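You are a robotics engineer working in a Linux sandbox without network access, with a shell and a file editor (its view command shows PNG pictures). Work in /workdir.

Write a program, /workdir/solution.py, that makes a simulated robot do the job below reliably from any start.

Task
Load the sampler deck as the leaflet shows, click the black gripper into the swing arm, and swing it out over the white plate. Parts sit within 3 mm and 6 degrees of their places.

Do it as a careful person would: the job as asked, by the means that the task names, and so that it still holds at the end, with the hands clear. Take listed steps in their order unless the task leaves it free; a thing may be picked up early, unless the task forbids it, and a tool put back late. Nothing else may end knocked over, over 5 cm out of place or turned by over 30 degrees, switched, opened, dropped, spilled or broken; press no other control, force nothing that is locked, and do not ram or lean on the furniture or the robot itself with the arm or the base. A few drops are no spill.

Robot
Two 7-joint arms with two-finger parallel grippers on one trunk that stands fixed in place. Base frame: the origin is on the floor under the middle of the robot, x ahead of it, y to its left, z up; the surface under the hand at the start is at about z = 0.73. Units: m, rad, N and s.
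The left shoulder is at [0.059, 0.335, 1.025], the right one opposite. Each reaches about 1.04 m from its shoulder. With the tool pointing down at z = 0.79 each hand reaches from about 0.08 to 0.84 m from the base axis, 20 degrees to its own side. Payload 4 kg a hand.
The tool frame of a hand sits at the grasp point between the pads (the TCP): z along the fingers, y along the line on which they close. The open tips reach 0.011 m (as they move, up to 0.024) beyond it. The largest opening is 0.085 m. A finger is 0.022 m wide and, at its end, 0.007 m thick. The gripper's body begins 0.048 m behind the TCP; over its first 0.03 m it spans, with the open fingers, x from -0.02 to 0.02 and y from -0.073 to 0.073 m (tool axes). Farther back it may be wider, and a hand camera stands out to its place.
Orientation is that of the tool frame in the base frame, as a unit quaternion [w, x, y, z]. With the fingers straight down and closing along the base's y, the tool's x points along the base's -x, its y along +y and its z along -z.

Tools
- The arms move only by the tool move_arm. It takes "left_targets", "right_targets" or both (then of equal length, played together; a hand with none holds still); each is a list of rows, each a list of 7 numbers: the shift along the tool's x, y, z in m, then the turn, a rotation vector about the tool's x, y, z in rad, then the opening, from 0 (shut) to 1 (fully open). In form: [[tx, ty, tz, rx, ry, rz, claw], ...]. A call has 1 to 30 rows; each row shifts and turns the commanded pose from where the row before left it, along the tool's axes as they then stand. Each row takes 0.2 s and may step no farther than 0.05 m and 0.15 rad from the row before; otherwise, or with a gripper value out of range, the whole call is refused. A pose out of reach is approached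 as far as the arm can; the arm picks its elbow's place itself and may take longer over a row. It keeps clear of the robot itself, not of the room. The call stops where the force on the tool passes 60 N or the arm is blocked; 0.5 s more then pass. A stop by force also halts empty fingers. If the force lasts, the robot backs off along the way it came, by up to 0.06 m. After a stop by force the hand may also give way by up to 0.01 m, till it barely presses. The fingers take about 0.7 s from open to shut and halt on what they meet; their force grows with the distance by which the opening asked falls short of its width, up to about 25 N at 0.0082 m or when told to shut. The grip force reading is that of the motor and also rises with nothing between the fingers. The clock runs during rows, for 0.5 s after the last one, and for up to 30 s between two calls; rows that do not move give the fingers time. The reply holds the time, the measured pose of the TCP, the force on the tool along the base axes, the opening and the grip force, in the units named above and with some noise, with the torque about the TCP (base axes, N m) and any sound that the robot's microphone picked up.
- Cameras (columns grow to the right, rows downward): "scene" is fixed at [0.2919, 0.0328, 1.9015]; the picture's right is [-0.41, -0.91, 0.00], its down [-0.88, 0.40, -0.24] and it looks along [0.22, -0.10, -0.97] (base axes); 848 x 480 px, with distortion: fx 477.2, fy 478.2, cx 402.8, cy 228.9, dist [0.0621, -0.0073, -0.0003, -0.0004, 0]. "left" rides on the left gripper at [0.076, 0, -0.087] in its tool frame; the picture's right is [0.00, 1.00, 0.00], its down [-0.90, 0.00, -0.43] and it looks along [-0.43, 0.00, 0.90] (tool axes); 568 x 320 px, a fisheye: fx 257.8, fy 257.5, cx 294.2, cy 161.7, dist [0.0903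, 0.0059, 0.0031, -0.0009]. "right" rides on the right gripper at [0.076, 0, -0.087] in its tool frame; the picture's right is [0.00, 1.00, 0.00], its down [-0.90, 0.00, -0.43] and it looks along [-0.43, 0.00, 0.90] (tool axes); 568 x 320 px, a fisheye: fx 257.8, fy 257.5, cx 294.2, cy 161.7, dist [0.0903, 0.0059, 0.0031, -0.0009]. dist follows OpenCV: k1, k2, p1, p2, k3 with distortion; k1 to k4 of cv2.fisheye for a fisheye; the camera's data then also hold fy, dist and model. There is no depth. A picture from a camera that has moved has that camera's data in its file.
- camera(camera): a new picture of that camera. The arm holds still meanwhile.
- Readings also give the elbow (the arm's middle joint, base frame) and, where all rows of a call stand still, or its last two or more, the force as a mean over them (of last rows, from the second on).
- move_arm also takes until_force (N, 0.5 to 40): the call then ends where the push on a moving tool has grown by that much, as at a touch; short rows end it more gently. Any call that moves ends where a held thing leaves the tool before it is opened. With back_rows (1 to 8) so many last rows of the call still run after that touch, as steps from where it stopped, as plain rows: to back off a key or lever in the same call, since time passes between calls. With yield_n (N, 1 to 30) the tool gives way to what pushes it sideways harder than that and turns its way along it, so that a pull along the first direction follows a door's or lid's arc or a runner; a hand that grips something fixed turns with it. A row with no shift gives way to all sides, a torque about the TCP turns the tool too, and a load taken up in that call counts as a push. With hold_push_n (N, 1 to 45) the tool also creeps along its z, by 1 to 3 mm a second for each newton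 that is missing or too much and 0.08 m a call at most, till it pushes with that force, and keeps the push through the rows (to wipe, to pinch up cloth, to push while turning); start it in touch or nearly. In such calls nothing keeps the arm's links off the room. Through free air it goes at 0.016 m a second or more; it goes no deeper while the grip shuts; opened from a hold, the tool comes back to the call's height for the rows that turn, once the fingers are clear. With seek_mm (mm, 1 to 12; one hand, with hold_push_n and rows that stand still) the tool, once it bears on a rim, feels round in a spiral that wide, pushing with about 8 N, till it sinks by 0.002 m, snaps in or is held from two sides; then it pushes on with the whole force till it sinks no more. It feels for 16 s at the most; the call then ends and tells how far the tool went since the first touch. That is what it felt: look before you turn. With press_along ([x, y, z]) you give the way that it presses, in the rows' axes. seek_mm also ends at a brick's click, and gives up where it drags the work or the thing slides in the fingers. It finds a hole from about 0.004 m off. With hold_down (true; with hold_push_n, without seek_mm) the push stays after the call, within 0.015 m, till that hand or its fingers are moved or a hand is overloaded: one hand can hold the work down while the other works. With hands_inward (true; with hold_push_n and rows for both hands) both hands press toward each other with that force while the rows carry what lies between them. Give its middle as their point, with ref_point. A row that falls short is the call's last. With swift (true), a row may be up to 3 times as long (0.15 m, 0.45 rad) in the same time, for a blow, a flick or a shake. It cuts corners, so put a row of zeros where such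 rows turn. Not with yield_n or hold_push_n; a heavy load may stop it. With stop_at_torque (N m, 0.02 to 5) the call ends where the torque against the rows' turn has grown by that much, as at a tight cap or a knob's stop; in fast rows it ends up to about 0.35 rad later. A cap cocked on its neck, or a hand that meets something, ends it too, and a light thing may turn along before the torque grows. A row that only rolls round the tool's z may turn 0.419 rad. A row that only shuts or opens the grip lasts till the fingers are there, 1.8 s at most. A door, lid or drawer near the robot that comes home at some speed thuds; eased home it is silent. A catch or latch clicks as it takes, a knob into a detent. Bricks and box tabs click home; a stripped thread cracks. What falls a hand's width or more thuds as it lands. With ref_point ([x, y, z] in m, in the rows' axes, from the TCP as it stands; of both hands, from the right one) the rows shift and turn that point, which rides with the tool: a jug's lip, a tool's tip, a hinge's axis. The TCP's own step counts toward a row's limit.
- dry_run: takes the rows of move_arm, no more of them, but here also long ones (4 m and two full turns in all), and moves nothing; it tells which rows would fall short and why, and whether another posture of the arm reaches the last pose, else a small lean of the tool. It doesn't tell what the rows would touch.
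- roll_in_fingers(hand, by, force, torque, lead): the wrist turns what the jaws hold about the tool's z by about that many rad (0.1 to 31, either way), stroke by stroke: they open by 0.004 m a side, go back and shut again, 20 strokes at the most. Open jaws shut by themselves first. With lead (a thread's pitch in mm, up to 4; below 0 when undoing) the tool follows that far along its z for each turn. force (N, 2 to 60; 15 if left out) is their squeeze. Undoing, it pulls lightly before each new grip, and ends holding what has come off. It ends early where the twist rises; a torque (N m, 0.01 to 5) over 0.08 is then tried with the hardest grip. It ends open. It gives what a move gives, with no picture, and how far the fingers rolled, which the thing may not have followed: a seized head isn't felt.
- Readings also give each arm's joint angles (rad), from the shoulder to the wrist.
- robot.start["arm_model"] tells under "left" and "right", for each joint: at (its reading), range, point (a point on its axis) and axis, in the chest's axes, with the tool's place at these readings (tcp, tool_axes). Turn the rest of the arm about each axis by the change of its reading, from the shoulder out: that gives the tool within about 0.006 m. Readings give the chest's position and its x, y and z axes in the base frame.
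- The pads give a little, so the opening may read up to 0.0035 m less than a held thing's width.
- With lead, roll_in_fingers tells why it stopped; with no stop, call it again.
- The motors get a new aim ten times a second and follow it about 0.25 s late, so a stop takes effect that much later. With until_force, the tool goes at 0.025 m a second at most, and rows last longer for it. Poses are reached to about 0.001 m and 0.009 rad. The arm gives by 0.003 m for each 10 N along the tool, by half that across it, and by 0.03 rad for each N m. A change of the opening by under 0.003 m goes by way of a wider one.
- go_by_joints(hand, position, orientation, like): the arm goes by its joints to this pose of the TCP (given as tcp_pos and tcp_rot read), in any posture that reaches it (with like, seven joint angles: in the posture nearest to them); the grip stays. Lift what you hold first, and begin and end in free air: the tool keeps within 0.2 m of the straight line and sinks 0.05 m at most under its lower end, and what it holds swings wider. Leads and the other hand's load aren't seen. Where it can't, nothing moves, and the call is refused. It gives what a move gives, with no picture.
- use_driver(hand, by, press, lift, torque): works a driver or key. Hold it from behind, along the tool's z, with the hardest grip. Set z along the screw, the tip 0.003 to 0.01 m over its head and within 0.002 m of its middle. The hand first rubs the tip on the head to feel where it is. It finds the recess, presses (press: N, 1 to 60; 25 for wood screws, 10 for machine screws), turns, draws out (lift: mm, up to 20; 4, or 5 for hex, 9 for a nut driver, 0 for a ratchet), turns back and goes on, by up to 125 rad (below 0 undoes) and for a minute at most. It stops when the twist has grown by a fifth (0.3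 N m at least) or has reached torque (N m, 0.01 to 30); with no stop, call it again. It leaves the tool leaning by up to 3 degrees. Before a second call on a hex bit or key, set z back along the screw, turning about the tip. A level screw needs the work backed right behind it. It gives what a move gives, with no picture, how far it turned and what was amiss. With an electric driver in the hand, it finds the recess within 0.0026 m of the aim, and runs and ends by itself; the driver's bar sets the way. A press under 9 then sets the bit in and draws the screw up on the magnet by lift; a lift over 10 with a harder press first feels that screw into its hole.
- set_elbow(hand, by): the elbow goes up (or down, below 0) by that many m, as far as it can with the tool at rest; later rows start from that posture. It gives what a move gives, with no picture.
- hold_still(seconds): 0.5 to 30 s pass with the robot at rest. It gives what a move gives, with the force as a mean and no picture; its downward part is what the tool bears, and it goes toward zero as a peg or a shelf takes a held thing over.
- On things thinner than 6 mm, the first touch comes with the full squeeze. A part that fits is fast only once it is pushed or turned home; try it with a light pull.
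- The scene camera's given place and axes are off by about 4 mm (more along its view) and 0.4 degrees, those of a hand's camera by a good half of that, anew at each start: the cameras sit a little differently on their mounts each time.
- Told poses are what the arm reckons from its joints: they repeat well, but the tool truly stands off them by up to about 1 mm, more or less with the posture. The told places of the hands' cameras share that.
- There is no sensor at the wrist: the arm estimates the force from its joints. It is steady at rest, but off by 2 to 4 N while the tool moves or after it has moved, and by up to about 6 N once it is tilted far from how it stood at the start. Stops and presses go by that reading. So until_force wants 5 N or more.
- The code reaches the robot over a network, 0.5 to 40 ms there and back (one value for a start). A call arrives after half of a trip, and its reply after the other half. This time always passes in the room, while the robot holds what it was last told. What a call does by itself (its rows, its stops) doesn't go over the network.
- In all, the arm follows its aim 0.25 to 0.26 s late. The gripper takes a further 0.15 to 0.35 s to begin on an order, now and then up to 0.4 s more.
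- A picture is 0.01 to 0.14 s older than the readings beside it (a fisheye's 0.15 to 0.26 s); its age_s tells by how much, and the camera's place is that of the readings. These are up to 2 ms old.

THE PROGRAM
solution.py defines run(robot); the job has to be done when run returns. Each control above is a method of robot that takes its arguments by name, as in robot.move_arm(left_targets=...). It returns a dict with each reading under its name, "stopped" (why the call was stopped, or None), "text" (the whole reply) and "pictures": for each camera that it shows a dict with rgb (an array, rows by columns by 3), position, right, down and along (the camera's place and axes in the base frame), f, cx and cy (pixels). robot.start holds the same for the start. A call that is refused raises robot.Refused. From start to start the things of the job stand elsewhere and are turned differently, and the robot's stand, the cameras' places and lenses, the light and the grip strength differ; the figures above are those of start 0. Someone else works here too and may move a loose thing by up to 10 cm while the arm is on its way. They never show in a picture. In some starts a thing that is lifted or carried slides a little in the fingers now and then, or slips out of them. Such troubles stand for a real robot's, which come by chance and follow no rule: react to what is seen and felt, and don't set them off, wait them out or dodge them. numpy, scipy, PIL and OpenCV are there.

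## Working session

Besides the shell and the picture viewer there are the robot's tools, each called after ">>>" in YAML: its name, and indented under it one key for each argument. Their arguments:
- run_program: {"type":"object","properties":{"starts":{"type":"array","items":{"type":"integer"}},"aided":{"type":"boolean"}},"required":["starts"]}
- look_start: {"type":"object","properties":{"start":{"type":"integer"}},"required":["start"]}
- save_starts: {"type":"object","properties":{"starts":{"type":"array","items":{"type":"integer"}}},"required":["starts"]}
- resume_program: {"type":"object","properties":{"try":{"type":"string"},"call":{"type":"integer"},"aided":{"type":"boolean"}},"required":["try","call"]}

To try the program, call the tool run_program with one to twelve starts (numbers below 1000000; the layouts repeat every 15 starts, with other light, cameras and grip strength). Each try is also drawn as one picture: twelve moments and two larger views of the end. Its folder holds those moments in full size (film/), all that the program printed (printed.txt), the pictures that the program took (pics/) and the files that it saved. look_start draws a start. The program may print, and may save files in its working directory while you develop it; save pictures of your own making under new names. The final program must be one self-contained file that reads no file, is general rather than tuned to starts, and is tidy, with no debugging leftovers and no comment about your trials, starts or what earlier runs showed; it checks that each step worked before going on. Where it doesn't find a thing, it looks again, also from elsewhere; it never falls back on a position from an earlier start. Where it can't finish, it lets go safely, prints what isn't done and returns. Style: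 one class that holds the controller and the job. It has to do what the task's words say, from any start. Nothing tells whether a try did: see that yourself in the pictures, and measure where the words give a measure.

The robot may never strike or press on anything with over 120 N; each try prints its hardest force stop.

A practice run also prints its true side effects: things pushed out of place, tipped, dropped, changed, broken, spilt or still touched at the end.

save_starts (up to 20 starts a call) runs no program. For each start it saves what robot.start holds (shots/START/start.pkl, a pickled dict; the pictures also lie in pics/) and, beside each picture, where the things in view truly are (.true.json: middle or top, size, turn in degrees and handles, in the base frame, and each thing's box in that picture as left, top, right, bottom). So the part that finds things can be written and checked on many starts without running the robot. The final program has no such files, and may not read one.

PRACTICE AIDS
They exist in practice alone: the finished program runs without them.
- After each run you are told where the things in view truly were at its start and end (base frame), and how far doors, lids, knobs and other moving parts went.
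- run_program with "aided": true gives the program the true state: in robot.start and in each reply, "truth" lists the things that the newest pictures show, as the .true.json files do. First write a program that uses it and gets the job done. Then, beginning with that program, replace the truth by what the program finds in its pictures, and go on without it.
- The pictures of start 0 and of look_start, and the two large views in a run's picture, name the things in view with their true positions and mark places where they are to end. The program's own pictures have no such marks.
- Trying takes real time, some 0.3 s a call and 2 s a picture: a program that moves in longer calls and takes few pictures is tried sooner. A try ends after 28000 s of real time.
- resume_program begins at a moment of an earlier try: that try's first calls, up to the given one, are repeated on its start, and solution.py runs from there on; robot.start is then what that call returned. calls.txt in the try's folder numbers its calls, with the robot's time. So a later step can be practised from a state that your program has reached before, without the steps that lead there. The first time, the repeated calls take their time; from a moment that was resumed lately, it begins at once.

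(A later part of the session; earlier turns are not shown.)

>>> run_program:
  starts: [0,1]

```text
start 0: the program ran to its end; ended at 317 s after 159 calls; force stops 0; side effects: none; picture: runs/012_start0/film.png
truly, at the start (base frame, m): tip rack middle [0.479, 0.197, 0.757], turned 39.0 degrees; tube block middle [0.406, -0.037, 0.745], turned -43.0 degrees; blue trough middle [0.559, 0.398, 0.751], turned -135.0 degrees; orange trough middle [0.64, 0.257, 0.751], turned -64.0 degrees; assay plate middle [0.498, -0.441, 0.739], turned -98.0 degrees; plate cover middle [0.68, -0.322, 0.741], turned -118.0 degrees; dye vial middle [0.72, -0.433, 0.761], turned 23.0 degrees; waste cup middle [0.927, -0.39, 0.757], turned 35.0 degrees; red cryo tube middle [0.885, 0.189, 0.762], turned 45.0 degrees; yellow cryo tube middle [0.837, 0.199, 0.762], turned 163.0 degrees; green cryo tube middle [0.629, 0.152, 0.762], turned -175.0 degrees; purple cryo tube middle [0.669, 0.18, 0.762], turned 117.0 degrees; plate gripper middle [0.463, -0.205, 0.782], turned 50.0 degrees; swing arm middle [0.705, -0.2, 0.849], turned to 0.0 degrees (shut 0.0, open 90.0); roller middle [0.545, -0.501, 0.742], turned -90.0 degrees; blue fitting middle [0.411, 0.518, 0.736], turned 0.0 degrees
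truly, at the end (base frame, m): tip rack middle [0.595, 0.075, 0.769], turned 90.0 degrees; tube block middle [0.595, 0.006, 0.757], turned -90.0 degrees; blue trough middle [0.595, -0.05, 0.763], turned 90.0 degrees; orange trough middle [0.595, -0.102, 0.763], turned -90.0 degrees; assay plate middle [0.588, -0.425, 0.739], turned -99.0 degrees; plate cover middle [0.68, -0.322, 0.741], turned -118.0 degrees; dye vial middle [0.696, -0.02, 0.773], turned -6.0 degrees; waste cup middle [0.698, 0.065, 0.769], turned 66.0 degrees; red cryo tube middle [0.68, 0.032, 0.751], turned -123.0 degrees; yellow cryo tube middle [0.641, 0.003, 0.78], turned -99.0 degrees; green cryo tube middle [0.583, 0.006, 0.778], turned -145.0 degrees; purple cryo tube middle [0.555, 0.006, 0.778], turned 12.0 degrees; plate gripper middle [0.463, -0.205, 0.782], turned 50.0 degrees; roller middle [0.545, -0.501, 0.742], turned -90.0 degrees; roller middle [0.545, -0.543, 0.742], turned -90.0 degrees; roller middle [0.545, -0.585, 0.742], turned -90.0 degrees
truly, parts that move: swing arm turns from 0 (shut) to 90 (open) degrees: 0 at the start, 0 to 0 on the way, 0 at the end
Traceback (most recent call last):
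  File "solution.py", line 1106, in run
    try: d.run()
         ~~~~~^^
  File "solution.py", line 1060, in run
    self.install(name)
    ~~~~~~~~~~~~^^^^^^
  File "solution.py", line 1021, in install
    self.take(name, plan)
    ~~~~~~~~~^^^^^^^^^^^^
  File "solution.py", line 949, in take
    raise Setback("the grip has the wrong width")
<run_path>.Setback: the grip has the wrong width

start 1: the program ran to its end; ended at 87 s after 40 calls; force stops 0; side effects: none; picture: runs/012_start1/film.png
truly, at the start (base frame, m): tip rack middle [0.568, 0.345, 0.757], turned -164.0 degrees; tube block middle [0.638, 0.2, 0.745], turned 90.0 degrees; blue trough middle [0.66, 0.336, 0.751], turned -174.0 degrees; orange trough middle [0.391, 0.046, 0.751], turned 6.0 degrees; assay plate middle [0.667, -0.288, 0.739], turned -89.0 degrees; plate cover middle [0.428, -0.356, 0.741], turned 142.0 degrees; dye vial middle [0.445, -0.114, 0.761], turned 0.0 degrees; waste cup middle [0.786, -0.314, 0.757], turned -100.0 degrees; red cryo tube middle [0.732, 0.382, 0.762], turned 159.0 degrees; yellow cryo tube middle [0.829, 0.224, 0.762], turned -14.0 degrees; green cryo tube middle [0.716, -0.073, 0.762], turned 163.0 degrees; purple cryo tube middle [0.716, 0.092, 0.762], turned -14.0 degrees; plate gripper middle [0.349, -0.14, 0.782], turned -140.0 degrees; swing arm middle [0.655, -0.15, 0.849], turned to 0.0 degrees (shut 0.0, open 90.0); cryo tube stand middle [0.74, 0.275, 0.742], turned -90.0 degrees; blue fitting middle [0.361, 0.568, 0.736], turned 0.0 degrees
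truly, at the end (base frame, m): tip rack middle [0.568, 0.345, 0.757], turned -164.0 degrees; tube block middle [0.638, 0.2, 0.745], turned 90.0 degrees; blue trough middle [0.66, 0.336, 0.751], turned -174.0 degrees; orange trough middle [0.391, 0.046, 0.751], turned 6.0 degrees; assay plate middle [0.667, -0.288, 0.739], turned -89.0 degrees; plate cover middle [0.428, -0.356, 0.741], turned 142.0 degrees; dye vial middle [0.445, -0.114, 0.761], turned 0.0 degrees; waste cup middle [0.647, 0.115, 0.77], turned -56.0 degrees; red cryo tube middle [0.732, 0.382, 0.762], turned 159.0 degrees; yellow cryo tube middle [0.829, 0.224, 0.762], turned -14.0 degrees; green cryo tube middle [0.716, -0.073, 0.762], turned 163.0 degrees; purple cryo tube middle [0.716, 0.092, 0.762], turned -14.0 degrees; plate gripper middle [0.349, -0.14, 0.782], turned -140.0 degrees; swing arm middle [0.655, -0.15, 0.849], turned to 0.0 degrees (shut 0.0, open 90.0); roller middle [0.495, -0.493, 0.742], turned -90.0 degrees; roller middle [0.495, -0.535, 0.742], turned -90.0 degrees
truly, parts that move: swing arm turns from 0 (shut) to 90 (open) degrees: 0 at the start, 0 to 0 on the way, 0 at the end
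Traceback (most recent call last):
  File "solution.py", line 1106, in run
    try: d.run()
         ~~~~~^^
  File "solution.py", line 1060, in run
    self.install(name)
    ~~~~~~~~~~~~^^^^^^
  File "solution.py", line 1021, in install
    self.take(name, plan)
    ~~~~~~~~~^^^^^^^^^^^^
  File "solution.py", line 934, in take
    self.travel(hand, hand_station(hand, backed(self.poses[name] @ plan.take.turn @ plan.hold)))
    ~~~~~~~~~~~^^^^^^^^^^^^^^^^^^^^^^^^^^^^^^^^^^^^^^^^^^^^^^^^^^^^^^^^^^^^^^^^^^^^^^^^^^^^^^^^^
  File "solution.py", line 912, in travel
    raise Setback("the way was stopped")
<run_path>.Setback: the way was stopped
```

```bash
cd /workdir; cut -c1-230 runs/012_start0/log.txt | head -90; echo; head -16 runs/012_start1/log.txt | cut -c1-330
```

```text
[25 32s] ===== waste cup right w 0.044 turn 0 lean 38 cost 1.8 [60.0, 60.0]
[28 56s] take v17 [-0.6, 0.4, 0.0] [0.0, 0.0, 0.0] agr 0.89 n84
[30 62s] grip F[-2.2, 0.4, -0.3] op0.0437 g24.5
[33 72s] held v18 [-0.5, 0.7, -0.2] [0.0, 0.1, 0.0] agr 0.78 n34
[33 72s] align [-1.2, 0.3, -3.8, 2.4, -2.2, -8.1] reg [1.0, 0.5, 0.6] [0.1, -0.1, -0.0]
[35 76s] seat [0.6, 0.3, 1.0, -0.9, 1.1, 1.8] F[-2.0, -0.5, 4.1] op0.0437 g24.6
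[38 80s] inspect v19 [0.6, 0.6, 1.3] [0.3, -0.1, -0.0] agr 0.95 n84
[38 80s] inspect v19 [0.7, 0.6, 0.0] [0.0, 0.0, -0.0] agr 0.88 n84
[38 80s] ===== dye vial right w 0.026 turn 0 lean 10 cost 1.1 [42.0, 42.0]
[40 87s] take v20 [0.8, -0.0, 0.0] [0.0, 0.0, 0.0] agr 0.59 n78
[42 93s] grip F[-1.7, -0.5, 1.2] op0.0276 g24.7
[45 100s] held v21 [0.4, 0.8, -0.8] [-0.4, 0.5, -0.1] agr 0.64 n46
[45 100s] align [-0.2, 0.9, -1.7, -0.4, -13.3, -2.1] reg [0.2, -0.2, -0.3] [0.2, -0.2, -0.1]
[47 102s] seat [0.2, 0.5, 0.5, -2.0, -0.7, 0.2] F[-1.2, -0.3, 4.3] op0.0276 g24.7
[50 107s] inspect v22 [1.3, -0.8, 0.5] [-1.0, -1.4, -0.0] agr 0.66 n79
[50 107s] inspect v22 [-0.3, 0.1, 0.0] [0.0, 0.0, -0.0] agr 0.45 n78
[50 107s] ===== tube block left w 0.034 turn 0 lean 0 cost 1.0 [50.0, 50.0]
[53 117s] take v23 [0.7, -0.5, 0.0] [0.0, 0.0, 0.0] agr 0.76 n165
[55 123s] grip F[1.1, -0.5, 0.6] op0.0341 g24.8
[58 127s] held v24 [-0.2, 1.5, 0.8] [-0.0, -0.2, 0.1] agr 0.55 n139
[58 127s] align [0.5, 0.6, 2.5, -2.9, 6.9, 3.9] reg [-0.2, 1.2, 0.0] [0.0, 0.1, 0.0]
[60 128s]     move_arm ["stopped in row 7 (left hand): the force on the tool changed by as much as was asked; the commanded pose now lies on the row's line, as far along as the tool got"]
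[60 130s] seat [0.1, -0.2, 3.3, 2.9, 3.1, 2.1] F[0.7, -0.1, -1.8] op0.0341 g24.3
[63 135s] inspect v25 [0.3, 0.2, 0.7] [0.2, 0.1, -0.1] agr 0.77 n165
[63 135s] inspect v25 [0.1, 0.1, 0.0] [0.0, 0.0, -0.1] agr 0.75 n165
[63 135s] ===== blue trough left w 0.028 turn 0 lean -10 cost 2.1 [44.0, 37.0]
[65 138s] take v26 [-0.3, -0.5, 0.0] [0.0, 0.0, -0.3] agr 0.66 n155
[67 144s] grip F[0.7, 0.3, 2.7] op0.0279 g24.6
[70 150s] held v27 [-3.4, 0.5, -0.2] [0.1, -0.7, 0.2] agr 0.54 n106
[70 150s] align [-1.6, 0.0, -1.4, 1.4, -17.5, -1.2] reg [-0.7, -0.6, -0.0] [0.2, 0.0, 0.1]
[72 154s] seat [2.1, 0.8, 0.5, 0.6, 7.5, -0.6] F[4.4, -0.3, 1.8] op0.0279 g24.6
[75 158s] inspect v28 [0.5, 0.2, -0.8] [-0.6, -0.5, -0.0] agr 0.78 n155
[75 158s] inspect v28 [-0.1, 0.6, 0.0] [0.0, 0.0, 0.1] agr 0.74 n155
[75 158s] ===== orange trough left w 0.028 turn 0 lean 10 cost 2.1 [44.0, 37.0]
[78 166s] take v29 [0.3, -0.4, 0.0] [0.0, 0.0, -0.3] agr 0.88 n126
[80 172s] grip F[1.3, -0.2, -0.1] op0.0279 g24.7
[83 176s] held v30 [0.3, 0.9, 0.5] [0.0, -0.7, 0.1] agr 0.65 n120
[83 176s] align [-0.8, 0.2, 0.2, 1.1, 8.2, 3.2] reg [-0.1, 0.6, 0.2] [-0.1, 0.1, 0.1]
[85 179s] seat [0.0, -0.5, -0.1, 2.9, -8.2, 1.2] F[1.1, 0.1, 2.9] op0.0279 g24.8
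[88 184s] inspect v31 [-0.1, -0.3, 0.6] [-0.0, 0.3, 0.0] agr 0.89 n126
[88 184s] inspect v31 [-0.0, -0.3, 0.0] [0.0, 0.0, 0.0] agr 0.88 n126
[88 184s] ===== tip rack left w 0.05 turn 0 lean 0 cost 1.6 [66.0, 59.0]
[90 187s] take v32 [-0.8, -0.4, 0.0] [0.0, 0.0, 0.1] agr 0.67 n420
[92 193s] grip F[-0.3, -0.3, 0.1] op0.0499 g25.0
[95 197s] held v33 [-0.1, 0.9, -0.1] [-1.3, -0.1, -0.0] agr 0.44 n368
[95 197s] align [0.1, -0.7, -0.2, -2.5, 1.1, 22.5] reg [-0.1, 1.2, 0.1] [-0.0, 0.1, 0.0]
[97 200s] seat [0.1, 0.4, 0.4, 2.5, -5.1, -4.5] F[-0.8, -1.1, 3.1] op0.0499 g24.3
[100 204s] inspect v34 [-0.3, 0.2, 0.2] [0.2, -0.1, -0.1] agr 0.70 n420
[100 204s] inspect v34 [-0.5, 0.1, 0.0] [0.0, 0.0, -0.1] agr 0.69 n420
[100 204s] ===== purple tube left w 0.018 turn 0 lean 0 cost 1.2 [34.0, 34.0]
[102 208s] take v35 [0.8, -0.2, 0.0] [0.0, 0.0, 0.0] agr 0.71 n73
[104 214s] grip F[-0.4, 0.1, 1.0] op0.018 g24.7
[107 220s] held v36 [1.3, 0.1, -1.8] [0.1, 4.8, 0.0] agr 0.64 n51
[107 220s] align [-0.2, -0.1, -2.4, 0.5, -19.8, 85.5] reg [0.2, 0.5, 0.5] [-0.1, 0.1, -0.0]
[109 222s] held v37 [-0.1, -0.2, -0.2] [0.2, -7.0, 0.0] agr 0.59 n49
[109 222s] align [-0.6, 0.8, -0.1, -0.5, 33.4, -122.8] reg [0.4, 0.4, 0.5] [-0.0, 0.1, 0.1]
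[111 224s] held v38 [0.1, 0.2, 0.3] [0.3, 0.3, 0.0] agr 0.74 n48
[111 224s] align [0.2, 0.1, -0.1, 0.1, -7.2, 4.5] reg [0.2, 0.8, 0.4] [-0.1, 0.1, 0.0]
[113 228s] seat [-0.2, 0.6, 0.3, -0.1, -0.7, 1.6] F[-0.7, -0.9, 3.7] op0.018 g24.5
[116 233s] inspect v39 [-0.2, -0.2, -0.3] [0.1, 0.2, -0.0] agr 0.81 n48
[116 233s] inspect v39 [0.0, -0.4, 0.0] [0.0, 0.0, 0.0] agr 0.82 n48
[116 233s] ===== green tube left w 0.018 turn 0 lean 0 cost 1.3 [34.0, 34.0]
[118 238s] take v40 [0.0, 0.0, 0.0] [0.0, 0.0, 0.0] agr 0.48 n74
[120 244s] grip F[-0.4, -0.6, 1.9] op0.0177 g24.9
[123 248s] held v41 [0.0, 1.2, 0.4] [-0.1, -1.1, -0.0] agr 0.85 n48
[123 248s] align [0.0, -0.5, 0.8, -0.1, 24.5, 6.7] reg [-0.2, 0.7, -0.4] [-0.1, 0.1, 0.0]
[125 253s] seat [1.1, -0.9, -1.5, -1.9, -2.5, 1.2] F[-2.0, 0.3, 5.9] op0.0177 g24.9
[128 258s] inspect v42 [1.0, 0.2, -0.9] [0.4, 0.3, 0.0] agr 0.84 n48
[128 258s] inspect v42 [1.7, -0.2, 0.0] [0.0, 0.0, -0.0] agr 0.85 n47
[128 258s] ===== yellow tube left w 0.018 turn 0 lean 20 cost 2.0 [34.0, 34.0]
[130 262s] take v43 [0.6, -0.3, 0.0] [0.0, 0.0, 0.0] agr 0.83 n24
[132 268s] grip F[1.1, 0.3, -2.0] op0.018 g24.7
[135 272s] held v44 [6.9, -0.0, 1.0] [0.0, -4.8, 0.0] agr 0.74 n36
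[135 272s] align [-8.5, 0.2, -1.1, -0.3, 83.0, 0.5] reg [-0.5, 0.8, -0.0] [-0.1, -0.1, 0.0]
[137 274s] held v45 [0.2, 0.3, 0.7] [0.1, 1.1, 0.0] agr 0.75 n42
[137 274s] align [0.1, 0.4, 0.5, 0.5, -19.3, -1.9] reg [-0.3, 0.9, 0.0] [-0.1, -0.1, -0.0]
[139 276s]     move_arm ["stopped in row 6 (left hand): the force on the tool changed by as much as was asked; the commanded pose now lies on the row's line, as far along as the tool got"]
[139 277s] seat [0.7, 0.4, 25.8, -0.5, -1.1, -0.1] F[1.5, -0.7, 0.9] op0.018 g25.2
[142 281s] inspect v46 [1.1, -0.3, -0.3] [0.2, 0.4, -0.0] agr 0.46 n34
[142 281s] inspect v46 [1.2, -0.4, 0.0] [0.0, 0.0, -0.0] agr 0.46 n32
[142 281s] ===== red tube left w 0.018 turn 0 lean 30 cost 2.4 [34.0, 34.0]
[144 285s] take v47 [0.5, -0.3, 0.0] [0.0, 0.0, 0.0] agr 0.76 n52
[146 291s] grip F[0.8, -0.6, 0.7] op0.0177 g24.7
[149 296s] held v48 [-0.3, 1.0, 0.8] [-0.0, -0.4, -0.0] agr 0.91 n25
[149 296s] align [-1.2, 1.4, -3.0, -1.4, 5.6, 4.5] reg [-0.5, 0.8, 0.1] [-0.1, -0.0, -0.0]
[151 298s]     move_arm ["stopped in row 7 (left hand): the force on the tool changed by as much as was asked; the commanded pose now lies on the row's line, as far along as the tool got"]
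[151 300s] seat [4.5, -1.3, 36.9, 5.6, 21.6, -7.4] F[-1.0, 0.7, 0.1] op0.0177 g24.5
[154 304s] inspect v49 [1.2, -0.8, 0.1] [0.3, 0.4, -0.0] agr 0.28 n37
[154 304s] inspect v49 [0.4, -0.5, 0.0] [0.0, 0.0, -0.0] agr 0.19 n37
[154 304s] ===== assay plate right w 0.054 turn 0 lean 10 cost 2.5 [70.0, 70.0]

[25 32s] ===== waste cup right w 0.044 turn 0 lean 20 cost 1.0 [60.0, 60.0]
[28 55s] take v17 [-0.2, -0.5, 0.0] [0.0, 0.0, 0.0] agr 0.89 n48
[30 61s] grip F[-0.8, 2.4, 0.3] op0.0432 g21.6
[33 66s] held v18 [-0.2, 0.6, -0.2] [-0.1, 0.4, -0.0] agr 0.81 n57
[33 66s] align [0.1, -0.6, 1.3, -0.4, -6.9, -3.5] reg [0.1, 0.6, -0.4] [0.0, -0.1, 0.0]
[35 69s] seat [0.4, 0.7, 0.5, 0.4, 0.4, -1.3] F[0.1, 0.8, 5.2] op0.0432 g21.0
[38 73s] inspect v19 [0.2, 0.2, 0.6] [-0.0, 0.0, 0.0] agr 0.86 n48
[38 73s] inspect v19 [0.1, 0.2, 0.0] [0.0, 0.0, -0.0] agr 0.84 n48
[38 73s] ===== dye vial left w 0.026 turn 0 lean 10 cost 1.1 [42.0, 42.0]
[40 81s]     move_arm ['left hand out of reach, approached as far as the arm can: row 20 (row 20: joint 1 at its end (1 is at the shoulder); short by 0.027 m and 0.14 rad)']
[40 87s] Traceback (most recent call last):
  File "solution.py", line 1106, in run
    try: d.run()
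         ~~~~~^^
  File "solution.py", line 1060, in run
    self.install(name)
```

```bash
cd /workdir && ls && wc -l src/*.py && cat build.sh && cat src/00_head.py src/10_geom.py src/15_arm.py src/20_models.py
```

```text
__pycache__
build.sh
data
dev
pics
runs
set
shots
solution.py
src
start0
v
   22 src/00_head.py
  130 src/10_geom.py
   69 src/15_arm.py
   94 src/20_models.py
   69 src/25_parts.py
  136 src/30_vision.py
   99 src/35_search.py
  109 src/40_plan.py
  120 src/50_robot.py
  222 src/55_job.py
 1070 total
#!/bin/bash
cd /workdir; cat src/*.py "$@" > solution.py; python -m py_compile solution.py && wc -l solution.py
from functools import lru_cache
from itertools import combinations
from types import SimpleNamespace as Record

import cv2
import numpy as np
from numpy.linalg import inv as inverse
from scipy.fft import fft2, ifft2
from scipy.spatial.transform import Rotation

TABLE = 0.730
OPEN = 0.085
PIXEL_NOISE = 1.0


SETTLE = 4
CORNERS = np.array([(x, y, z) for x in (-1, 1) for y in (-1, 1) for z in (0, 2)])
STANDOFF = 0.07
HOVER = 0.012
CLEARANCE = 0.018
LEANS = (0, 10, -10, 20, -20, 30, -30, 38, -38, 46)
FOUND = 0.3
# ---------------------------------------------------------------- geometry

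def unit(v):
    return v / (np.linalg.norm(v, axis=-1, keepdims=True) + 1e-12)


def frame(position=(0, 0, 0), rotation=(0, 0, 0)):
    """A 4 x 4 pose from a position and a rotation vector or matrix."""
    pose = np.eye(4)
    rotation = np.asarray(rotation, float)
    pose[:3, :3] = rotation if rotation.ndim == 2 else Rotation.from_rotvec(rotation).as_matrix()
    pose[:3, 3] = position
    return pose


def flat(x, y, z=0.0, yaw=0.0):
    return frame((x, y, z), (0, 0, yaw))


def moved(pose, shift):
    return frame(pose[:3, 3] + shift, pose[:3, :3])


def apply(pose, points):
    return np.asarray(points, float) @ pose[:3, :3].T + pose[:3, 3]


def heading(pose):
    return np.arctan2(pose[1, 0], pose[0, 0])


def wrap(angle, period=2 * np.pi):
    return (angle + period / 2) % period - period / 2


def rectangle(dx, dy, x=0.0, y=0.0):
    return np.array([[1, -1], [1, 1], [-1, 1], [-1, -1]]) * (dx / 2, dy / 2) + (x, y)


def circle(diameter, x=0.0, y=0.0, corners=24):
    angle = np.arange(corners) * 2 * np.pi / corners
    radius = diameter / (1 + np.cos(np.pi / corners))
    return radius * np.c_[np.cos(angle), np.sin(angle)] + (x, y)


def sample_edges(start, end, face_a, face_b, crease, inner, tone):
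    """Points along edges; a row holds point, tangent, both faces' normals, a point inside, crease, tone."""
    rows = []
    for a, b, fa, fb, sharp in zip(start, end, face_a, face_b, crease):
        count = max(1, int(np.linalg.norm(b - a) / 0.0037))
        for t in (np.arange(count) + 0.5) / count:
            rows.append([*(a + t * (b - a)), *unit(b - a), *fa, *fb, *inner, sharp, tone])
    return np.array(rows)


def prism(outline, low, high, pose=np.eye(4), tone=0, creases=True):
    """A convex solid over a counterclockwise outline; tone 1: darker than its ground, -1: brighter."""
    count = len(outline)
    bottom, top = (apply(pose, np.c_[outline, np.full(count, z)]) for z in (low, high))
    up = np.tile(pose[:3, 2], (count, 1))
    walls = unit(np.cross(np.roll(top, -1, 0) - top, up))
    before = np.roll(walls, 1, 0)
    corners = np.r_[bottom, top]
    edges = sample_edges(np.r_[bottom, top, bottom], np.r_[np.roll(bottom, -1, 0), np.roll(top, -1, 0), top],
                         np.r_[walls, walls, walls], np.r_[-up, up, before],
                         np.r_[np.ones(2 * count), (walls * before).sum(1) < 0.8] * creases, corners.mean(0), tone)
    normals = np.r_[walls, up[:1], -up[:1]]
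    planes = np.c_[normals, -(normals * np.r_[top, top[:1], bottom[:1]]).sum(1)]
    return Record(edges=edges, planes=planes, corners=corners)


def mark(outline, height, pose=np.eye(4), tone=0):
    """A figure on a face: a hole, a screw head, the inside of a rim."""
    line = apply(pose, np.c_[outline, np.full(len(outline), height)])
    up = np.tile(pose[:3, 2], (len(line), 1))
    edges = sample_edges(line, np.roll(line, -1, 0), up, up, np.ones(len(line)), line.mean(0), tone)
    return Record(edges=edges, planes=None, corners=line)


def unseen(solid):
    """A solid that takes up room but shows no edges of its own."""
    return Record(edges=solid.edges[:0], planes=solid.planes, corners=solid.corners)


def shape(*pieces):
    """Solids and marks joined to one rigid thing."""
    solids = [piece for piece in pieces if piece.planes is not None]
    return Record(edges=np.concatenate([piece.edges for piece in pieces]),
                  solids=[piece for piece in solids if np.ptp(piece.corners, axis=0).min() > 0.0065],
                  corners=np.concatenate([piece.corners for piece in solids or pieces]))


def placed_solids(model, pose):
    back = inverse(pose)
    return [Record(planes=solid.planes @ back, corners=apply(pose, solid.corners)) for solid in model.solids]


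def scene(things):
    """Pairs of a shape and its pose, joined to one shape in the base frame."""
    edges = [np.c_[apply(pose, model.edges[:, :3]), (model.edges[:, 3:12].reshape(-1, 3) @ pose[:3, :3].T).reshape(-1, 9),
                   apply(pose, model.edges[:, 12:15]), model.edges[:, 15:]] for model, pose in things]
    return Record(edges=np.concatenate(edges), solids=[solid for thing in things for solid in placed_solids(*thing)])


def gaps(points, solids, limit):
    """For each solid that comes within the limit of the points, how near it comes (below 0: they meet)."""
    low, high = points.min(0), points.max(0)
    result = []
    for solid in solids:
        begin, end = solid.corners.min(0) - limit, solid.corners.max(0) + limit
        if (begin < high).all() and (end > low).all():
            near = points[((points > begin) & (points < end)).all(1)]
            if len(near):
                result.append((near @ solid.planes[:, :3].T + solid.planes[:, 3]).max(1).min())
    return np.array([*result, limit]).clip(None, limit)


def hidden(points, eye, solids, skin=0.0004):
    """Which of the points lie behind one of the solids as seen from the eye."""
    result = np.zeros(len(points), bool)
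    for solid in solids:
        depth = points @ solid.planes[:, :3].T + solid.planes[:, 3] + skin
        rate = (eye - points) @ solid.planes[:, :3].T
        cross = -depth / np.where(np.abs(rate) < 1e-9, 1e-9, rate)
        enter = np.where(rate < 0, cross, 0).max(1).clip(0)
        leave = np.where(rate >= 0, cross, 1).min(1).clip(None, 1)
        result |= enter < leave
    return result




# ---------------------------------------------------------------- the arms
# A station is a tool pose as [x, y, z, yaw, lean toward x, lean toward y]. The yaw counts on past half a turn, as
# the wrist does; at 0 the hand's camera stands toward the robot.

SIDE = {"left": 1, "right": -1}
OTHER = {"left": "right", "right": "left"}
DOWN = np.diag([-1.0, 1.0, -1.0])


def station_pose(station):
    lean = Rotation.from_rotvec([station[5], -station[4], 0]) * Rotation.from_rotvec([0, 0, station[3]])
    return frame(station[:3], lean.as_matrix() @ DOWN)


def pose_station(pose, near_yaw):
    along = pose[:3, 2]
    lean = unit(along[:2]) * np.arccos(np.clip(-along[2], -1, 1))
    yaw = heading(Rotation.from_rotvec([-lean[1], lean[0], 0]).as_matrix() @ pose[:3, :3] @ DOWN)
    return np.array([*pose[:3, 3], near_yaw + wrap(yaw - near_yaw), *lean])


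def shifted(station, shift):
    return station + np.r_[shift, 0, 0, 0]


def arm_span(hand, station):
    """The line from the shoulder to the wrist."""
    return apply(station_pose(station), (0, 0, -0.31)) - (0.059, 0.335 * SIDE[hand], 1.025)


def strain(hand, station):
    """How near a station is to the arm's limits: 0 at ease, over 1 out of reach."""
    span = arm_span(hand, station)
    length = np.linalg.norm(span)
    twist = np.degrees(SIDE[hand] * (station[3] - np.arctan2(span[1], span[0])))
    return max(0, (length - 0.66) / 0.06, (0.33 - length) / 0.08, (50 - twist) / 45, (twist - 275) / 45)


def within_reach(hand, station):
    """The station, drawn toward the shoulder as far as the arm's length demands."""
    span = arm_span(hand, station)
    excess = np.linalg.norm(span[:2]) - np.sqrt(0.72 ** 2 - span[2] ** 2)
    return shifted(station, np.r_[-max(excess, 0) * unit(span[:2]), 0])


def viewpoint(hand, target, distance, yaw, lean_x=0.0, lean_y=0.0):
    """The station from which the hand's camera looks at a point; angles in degrees."""
    station = np.r_[target, np.radians([yaw, lean_x, lean_y])]
    station[:3] = apply(station_pose(station), np.array([0.43, 0, -0.903]) * distance - (0.076, 0, -0.087))
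    return within_reach(hand, station)


def interpolate(stations, step=0.047, turn=0.13):
    """Evenly spaced stations along a path, without its first."""
    result = []
    for a, b in zip(stations, stations[1:]):
        size = max(np.linalg.norm((b - a)[:3]) / step, np.linalg.norm((b - a)[3:]) / turn)
        result += list(np.linspace(a, b, int(np.ceil(size - 0.002)) + 1)[1:])
    return result or [stations[-1]]


def tool_rows(stations, opening):
    """The rows of move_arm that lead from the first station through the others."""
    poses = [station_pose(station) for station in stations]
    steps = [inverse(a) @ b for a, b in zip(poses, poses[1:])]
    return [[*map(float, step[:3, 3]), *map(float, Rotation.from_matrix(step[:3, :3]).as_rotvec()),
             float(min(opening / OPEN, 1))] for step in steps]


# ---------------------------------------------------------------- the robot's hand

def tip_reach(opening):
    """How far the finger tips stand beyond the TCP at an opening."""
    return np.sqrt(0.057 ** 2 - (opening / 2 - 0.0045) ** 2) - 0.0322


def finger_outlines(opening):
    """Corner points of the convex pieces of the gripper, in the tool frame."""
    inner, tip = opening / 2, tip_reach(opening)
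    sections = [(0.012, [(inner, tip), (inner + 0.008, tip), (inner, tip - 0.039), (inner + 0.008, tip - 0.039)]),
                (0.009, [(inner + 0.007, tip - 0.002), (inner + 0.015, tip - 0.008), (inner + 0.015, tip - 0.04),
                         (inner + 0.007, tip - 0.04)]),
                (0.020, [(inner + 0.002, tip - 0.040), (inner + 0.012, tip - 0.037), (0.022, -0.085), (0.004, -0.08)]),
                (0.015, [(inner + 0.01, tip - 0.04), (inner + 0.033, tip - 0.044), (0.07, -0.085), (0.02, -0.085)])]
    pieces = [np.array([(x, side * y, z) for y, z in outline for x in (-half, half)])
              for half, outline in sections for side in (-1, 1)]
    return pieces + [np.array([(x, y, z) for x in (-0.02, 0.02) for y in (-0.04, 0.04) for z in (-0.062, -0.085)])]


@lru_cache
def hand_points(opening):
    """Points all over the gripper, its camera and the wrist, in the tool frame."""
    def box(xs, half, zs):
        return np.array([(x, y, z) for x in xs for y in (-half, half) for z in zs])

    pieces = finger_outlines(opening) + [box((-0.056, -0.03), 0.016, (-0.078, -0.13)), box((0.063, 0.1), 0.013, (-0.08, -0.12)),
                                         box((0.035, 0.084), 0.045, (-0.123, -0.175))]
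    points = [np.linspace(a, b, int(np.linalg.norm(a - b) / 0.009) + 2) for piece in pieces for a, b in combinations(piece, 2)]
    points += [np.c_[circle(0.08 if z > -0.25 else 0.1), np.full(24, z)] for z in np.arange(-0.088, -0.36, -0.016)]
    points = np.concatenate(points)
    return points[np.unique((points / (0.006, 0.004, 0.006)).round(), axis=0, return_index=True)[1]]


# ---------------------------------------------------------------- the things of the job
# Each thing has its origin under its middle and its long side along x. Places are given in the deck's frame.

DECK_TOP = 0.012
PIVOT = (0.080, -0.115)
SLOT_X = -0.030
SLOTS = {"tip rack": (0.135, 0.100, 0.050), "tube block": (0.066, 0.112, 0.034), "blue trough": (0.010, 0.100, 0.028),
         "orange trough": (-0.042, 0.100, 0.028), "assay plate": (-0.115, 0.108, 0.054)}
RINGS = {"waste cup": (0.072, 0.125, 0.053), "dye vial": (0.072, 0.040, 0.037)}
SOCKET = (0.074, 0, 0.130)
PEG = (0.036, 0, 0.081)


def deck_shape():
    pieces = [prism(rectangle(0.210, 0.350), 0, DECK_TOP)]
    profile = np.array([(0, 0), (0.004, 0), (0.004, 0.0057), (0.002, 0.0057), (0, 0.003)])
    for y, length, width in SLOTS.values():
        for side in (1, -1):
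            stops = [(side * (length / 2 + 0.001), 0, np.pi * (side < 0), 0.58 * width)]
            stops += [(end * (length / 2 - 0.012), side * (width / 2 + 0.001), side * np.pi / 2, 0.013) for end in (1, -1)]
            for dx, dy, yaw, span in stops:
                pose = flat(SLOT_X + dx, y + dy, DECK_TOP, yaw) @ frame(rotation=(np.pi / 2, 0, 0))
                pieces.append(prism(profile, -span / 2, span / 2, pose, tone=1, creases=False))
    for x, y, diameter in RINGS.values():
        pieces.append(prism(circle(diameter, x, y), DECK_TOP, DECK_TOP + 0.007, tone=1, creases=False))
    return shape(*pieces, prism(circle(0.034, *PIVOT), DECK_TOP, 0.106, creases=False))


def holes(columns, rows, pitch_x, pitch_y, diameter, height, corners=8):
    return [mark(circle(diameter, (i - (columns - 1) / 2) * pitch_x, (j - (rows - 1) / 2) * pitch_y, corners), height, tone=1)
            for i in range(columns) for j in range(rows)]


def leaflet_shape(width):
    """A card that leans back, with its foot along y and the wedge under it."""
    across = frame(rotation=(np.pi / 2, 0, 0))
    lean = frame(rotation=(0, np.radians(-58), 0))
    wedge = prism(np.array([(0, 0), (0.193, 0), (0.166, 0.265)]), -width / 2, width / 2, across)
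    card = mark(rectangle(0.311, width, 0.1565), 0, lean, tone=-1)
    return Record(edges=card.edges, solids=[wedge], corners=wedge.corners)


def block(x_range, y_range, height):
    middle, size = np.mean([x_range, y_range], 1), np.ptp([x_range, y_range], axis=1)
    return shape(prism(rectangle(*size, *middle), 0, height)), np.eye(4)


DECK = deck_shape()
LEAFLET = leaflet_shape(0.42)
TABLE_TOP = prism(rectangle(3, 3), TABLE - 0.1, TABLE)
SWING_ARM = shape(prism(circle(0.038), 0.106, 0.134), prism(rectangle(0.044, 0.022, 0.04), 0.109, 0.128, creases=False),
                  prism(rectangle(0.0245, 0.0245, SOCKET[0]), 0.107, SOCKET[2]),
                  mark(rectangle(0.012, 0.012, SOCKET[0]), SOCKET[2], tone=1))
FIXTURES = [(shape(prism(rectangle(0.044, 0.044), 0, 0.007), prism(rectangle(0.025, 0.025), 0, 0.091)), flat(-0.09, -0.235)),
            block((0.145, 0.185), (0.219, 0.351), 0.024), block((-0.228, -0.142), (0.465, 0.7), 0.12),
            block((-0.14, -0.02), (0.525, 0.7), 0.12), block((-0.1, 0.09), (-0.57, -0.435), 0.03),
            block((-0.08, 0.09), (-0.7, -0.57), 0.08), block((0.39, 0.5), (-0.8, 0.8), 0.3),
            (LEAFLET, flat(0.105, 0.715)), (LEAFLET, flat(0.165, -0.68))]
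```

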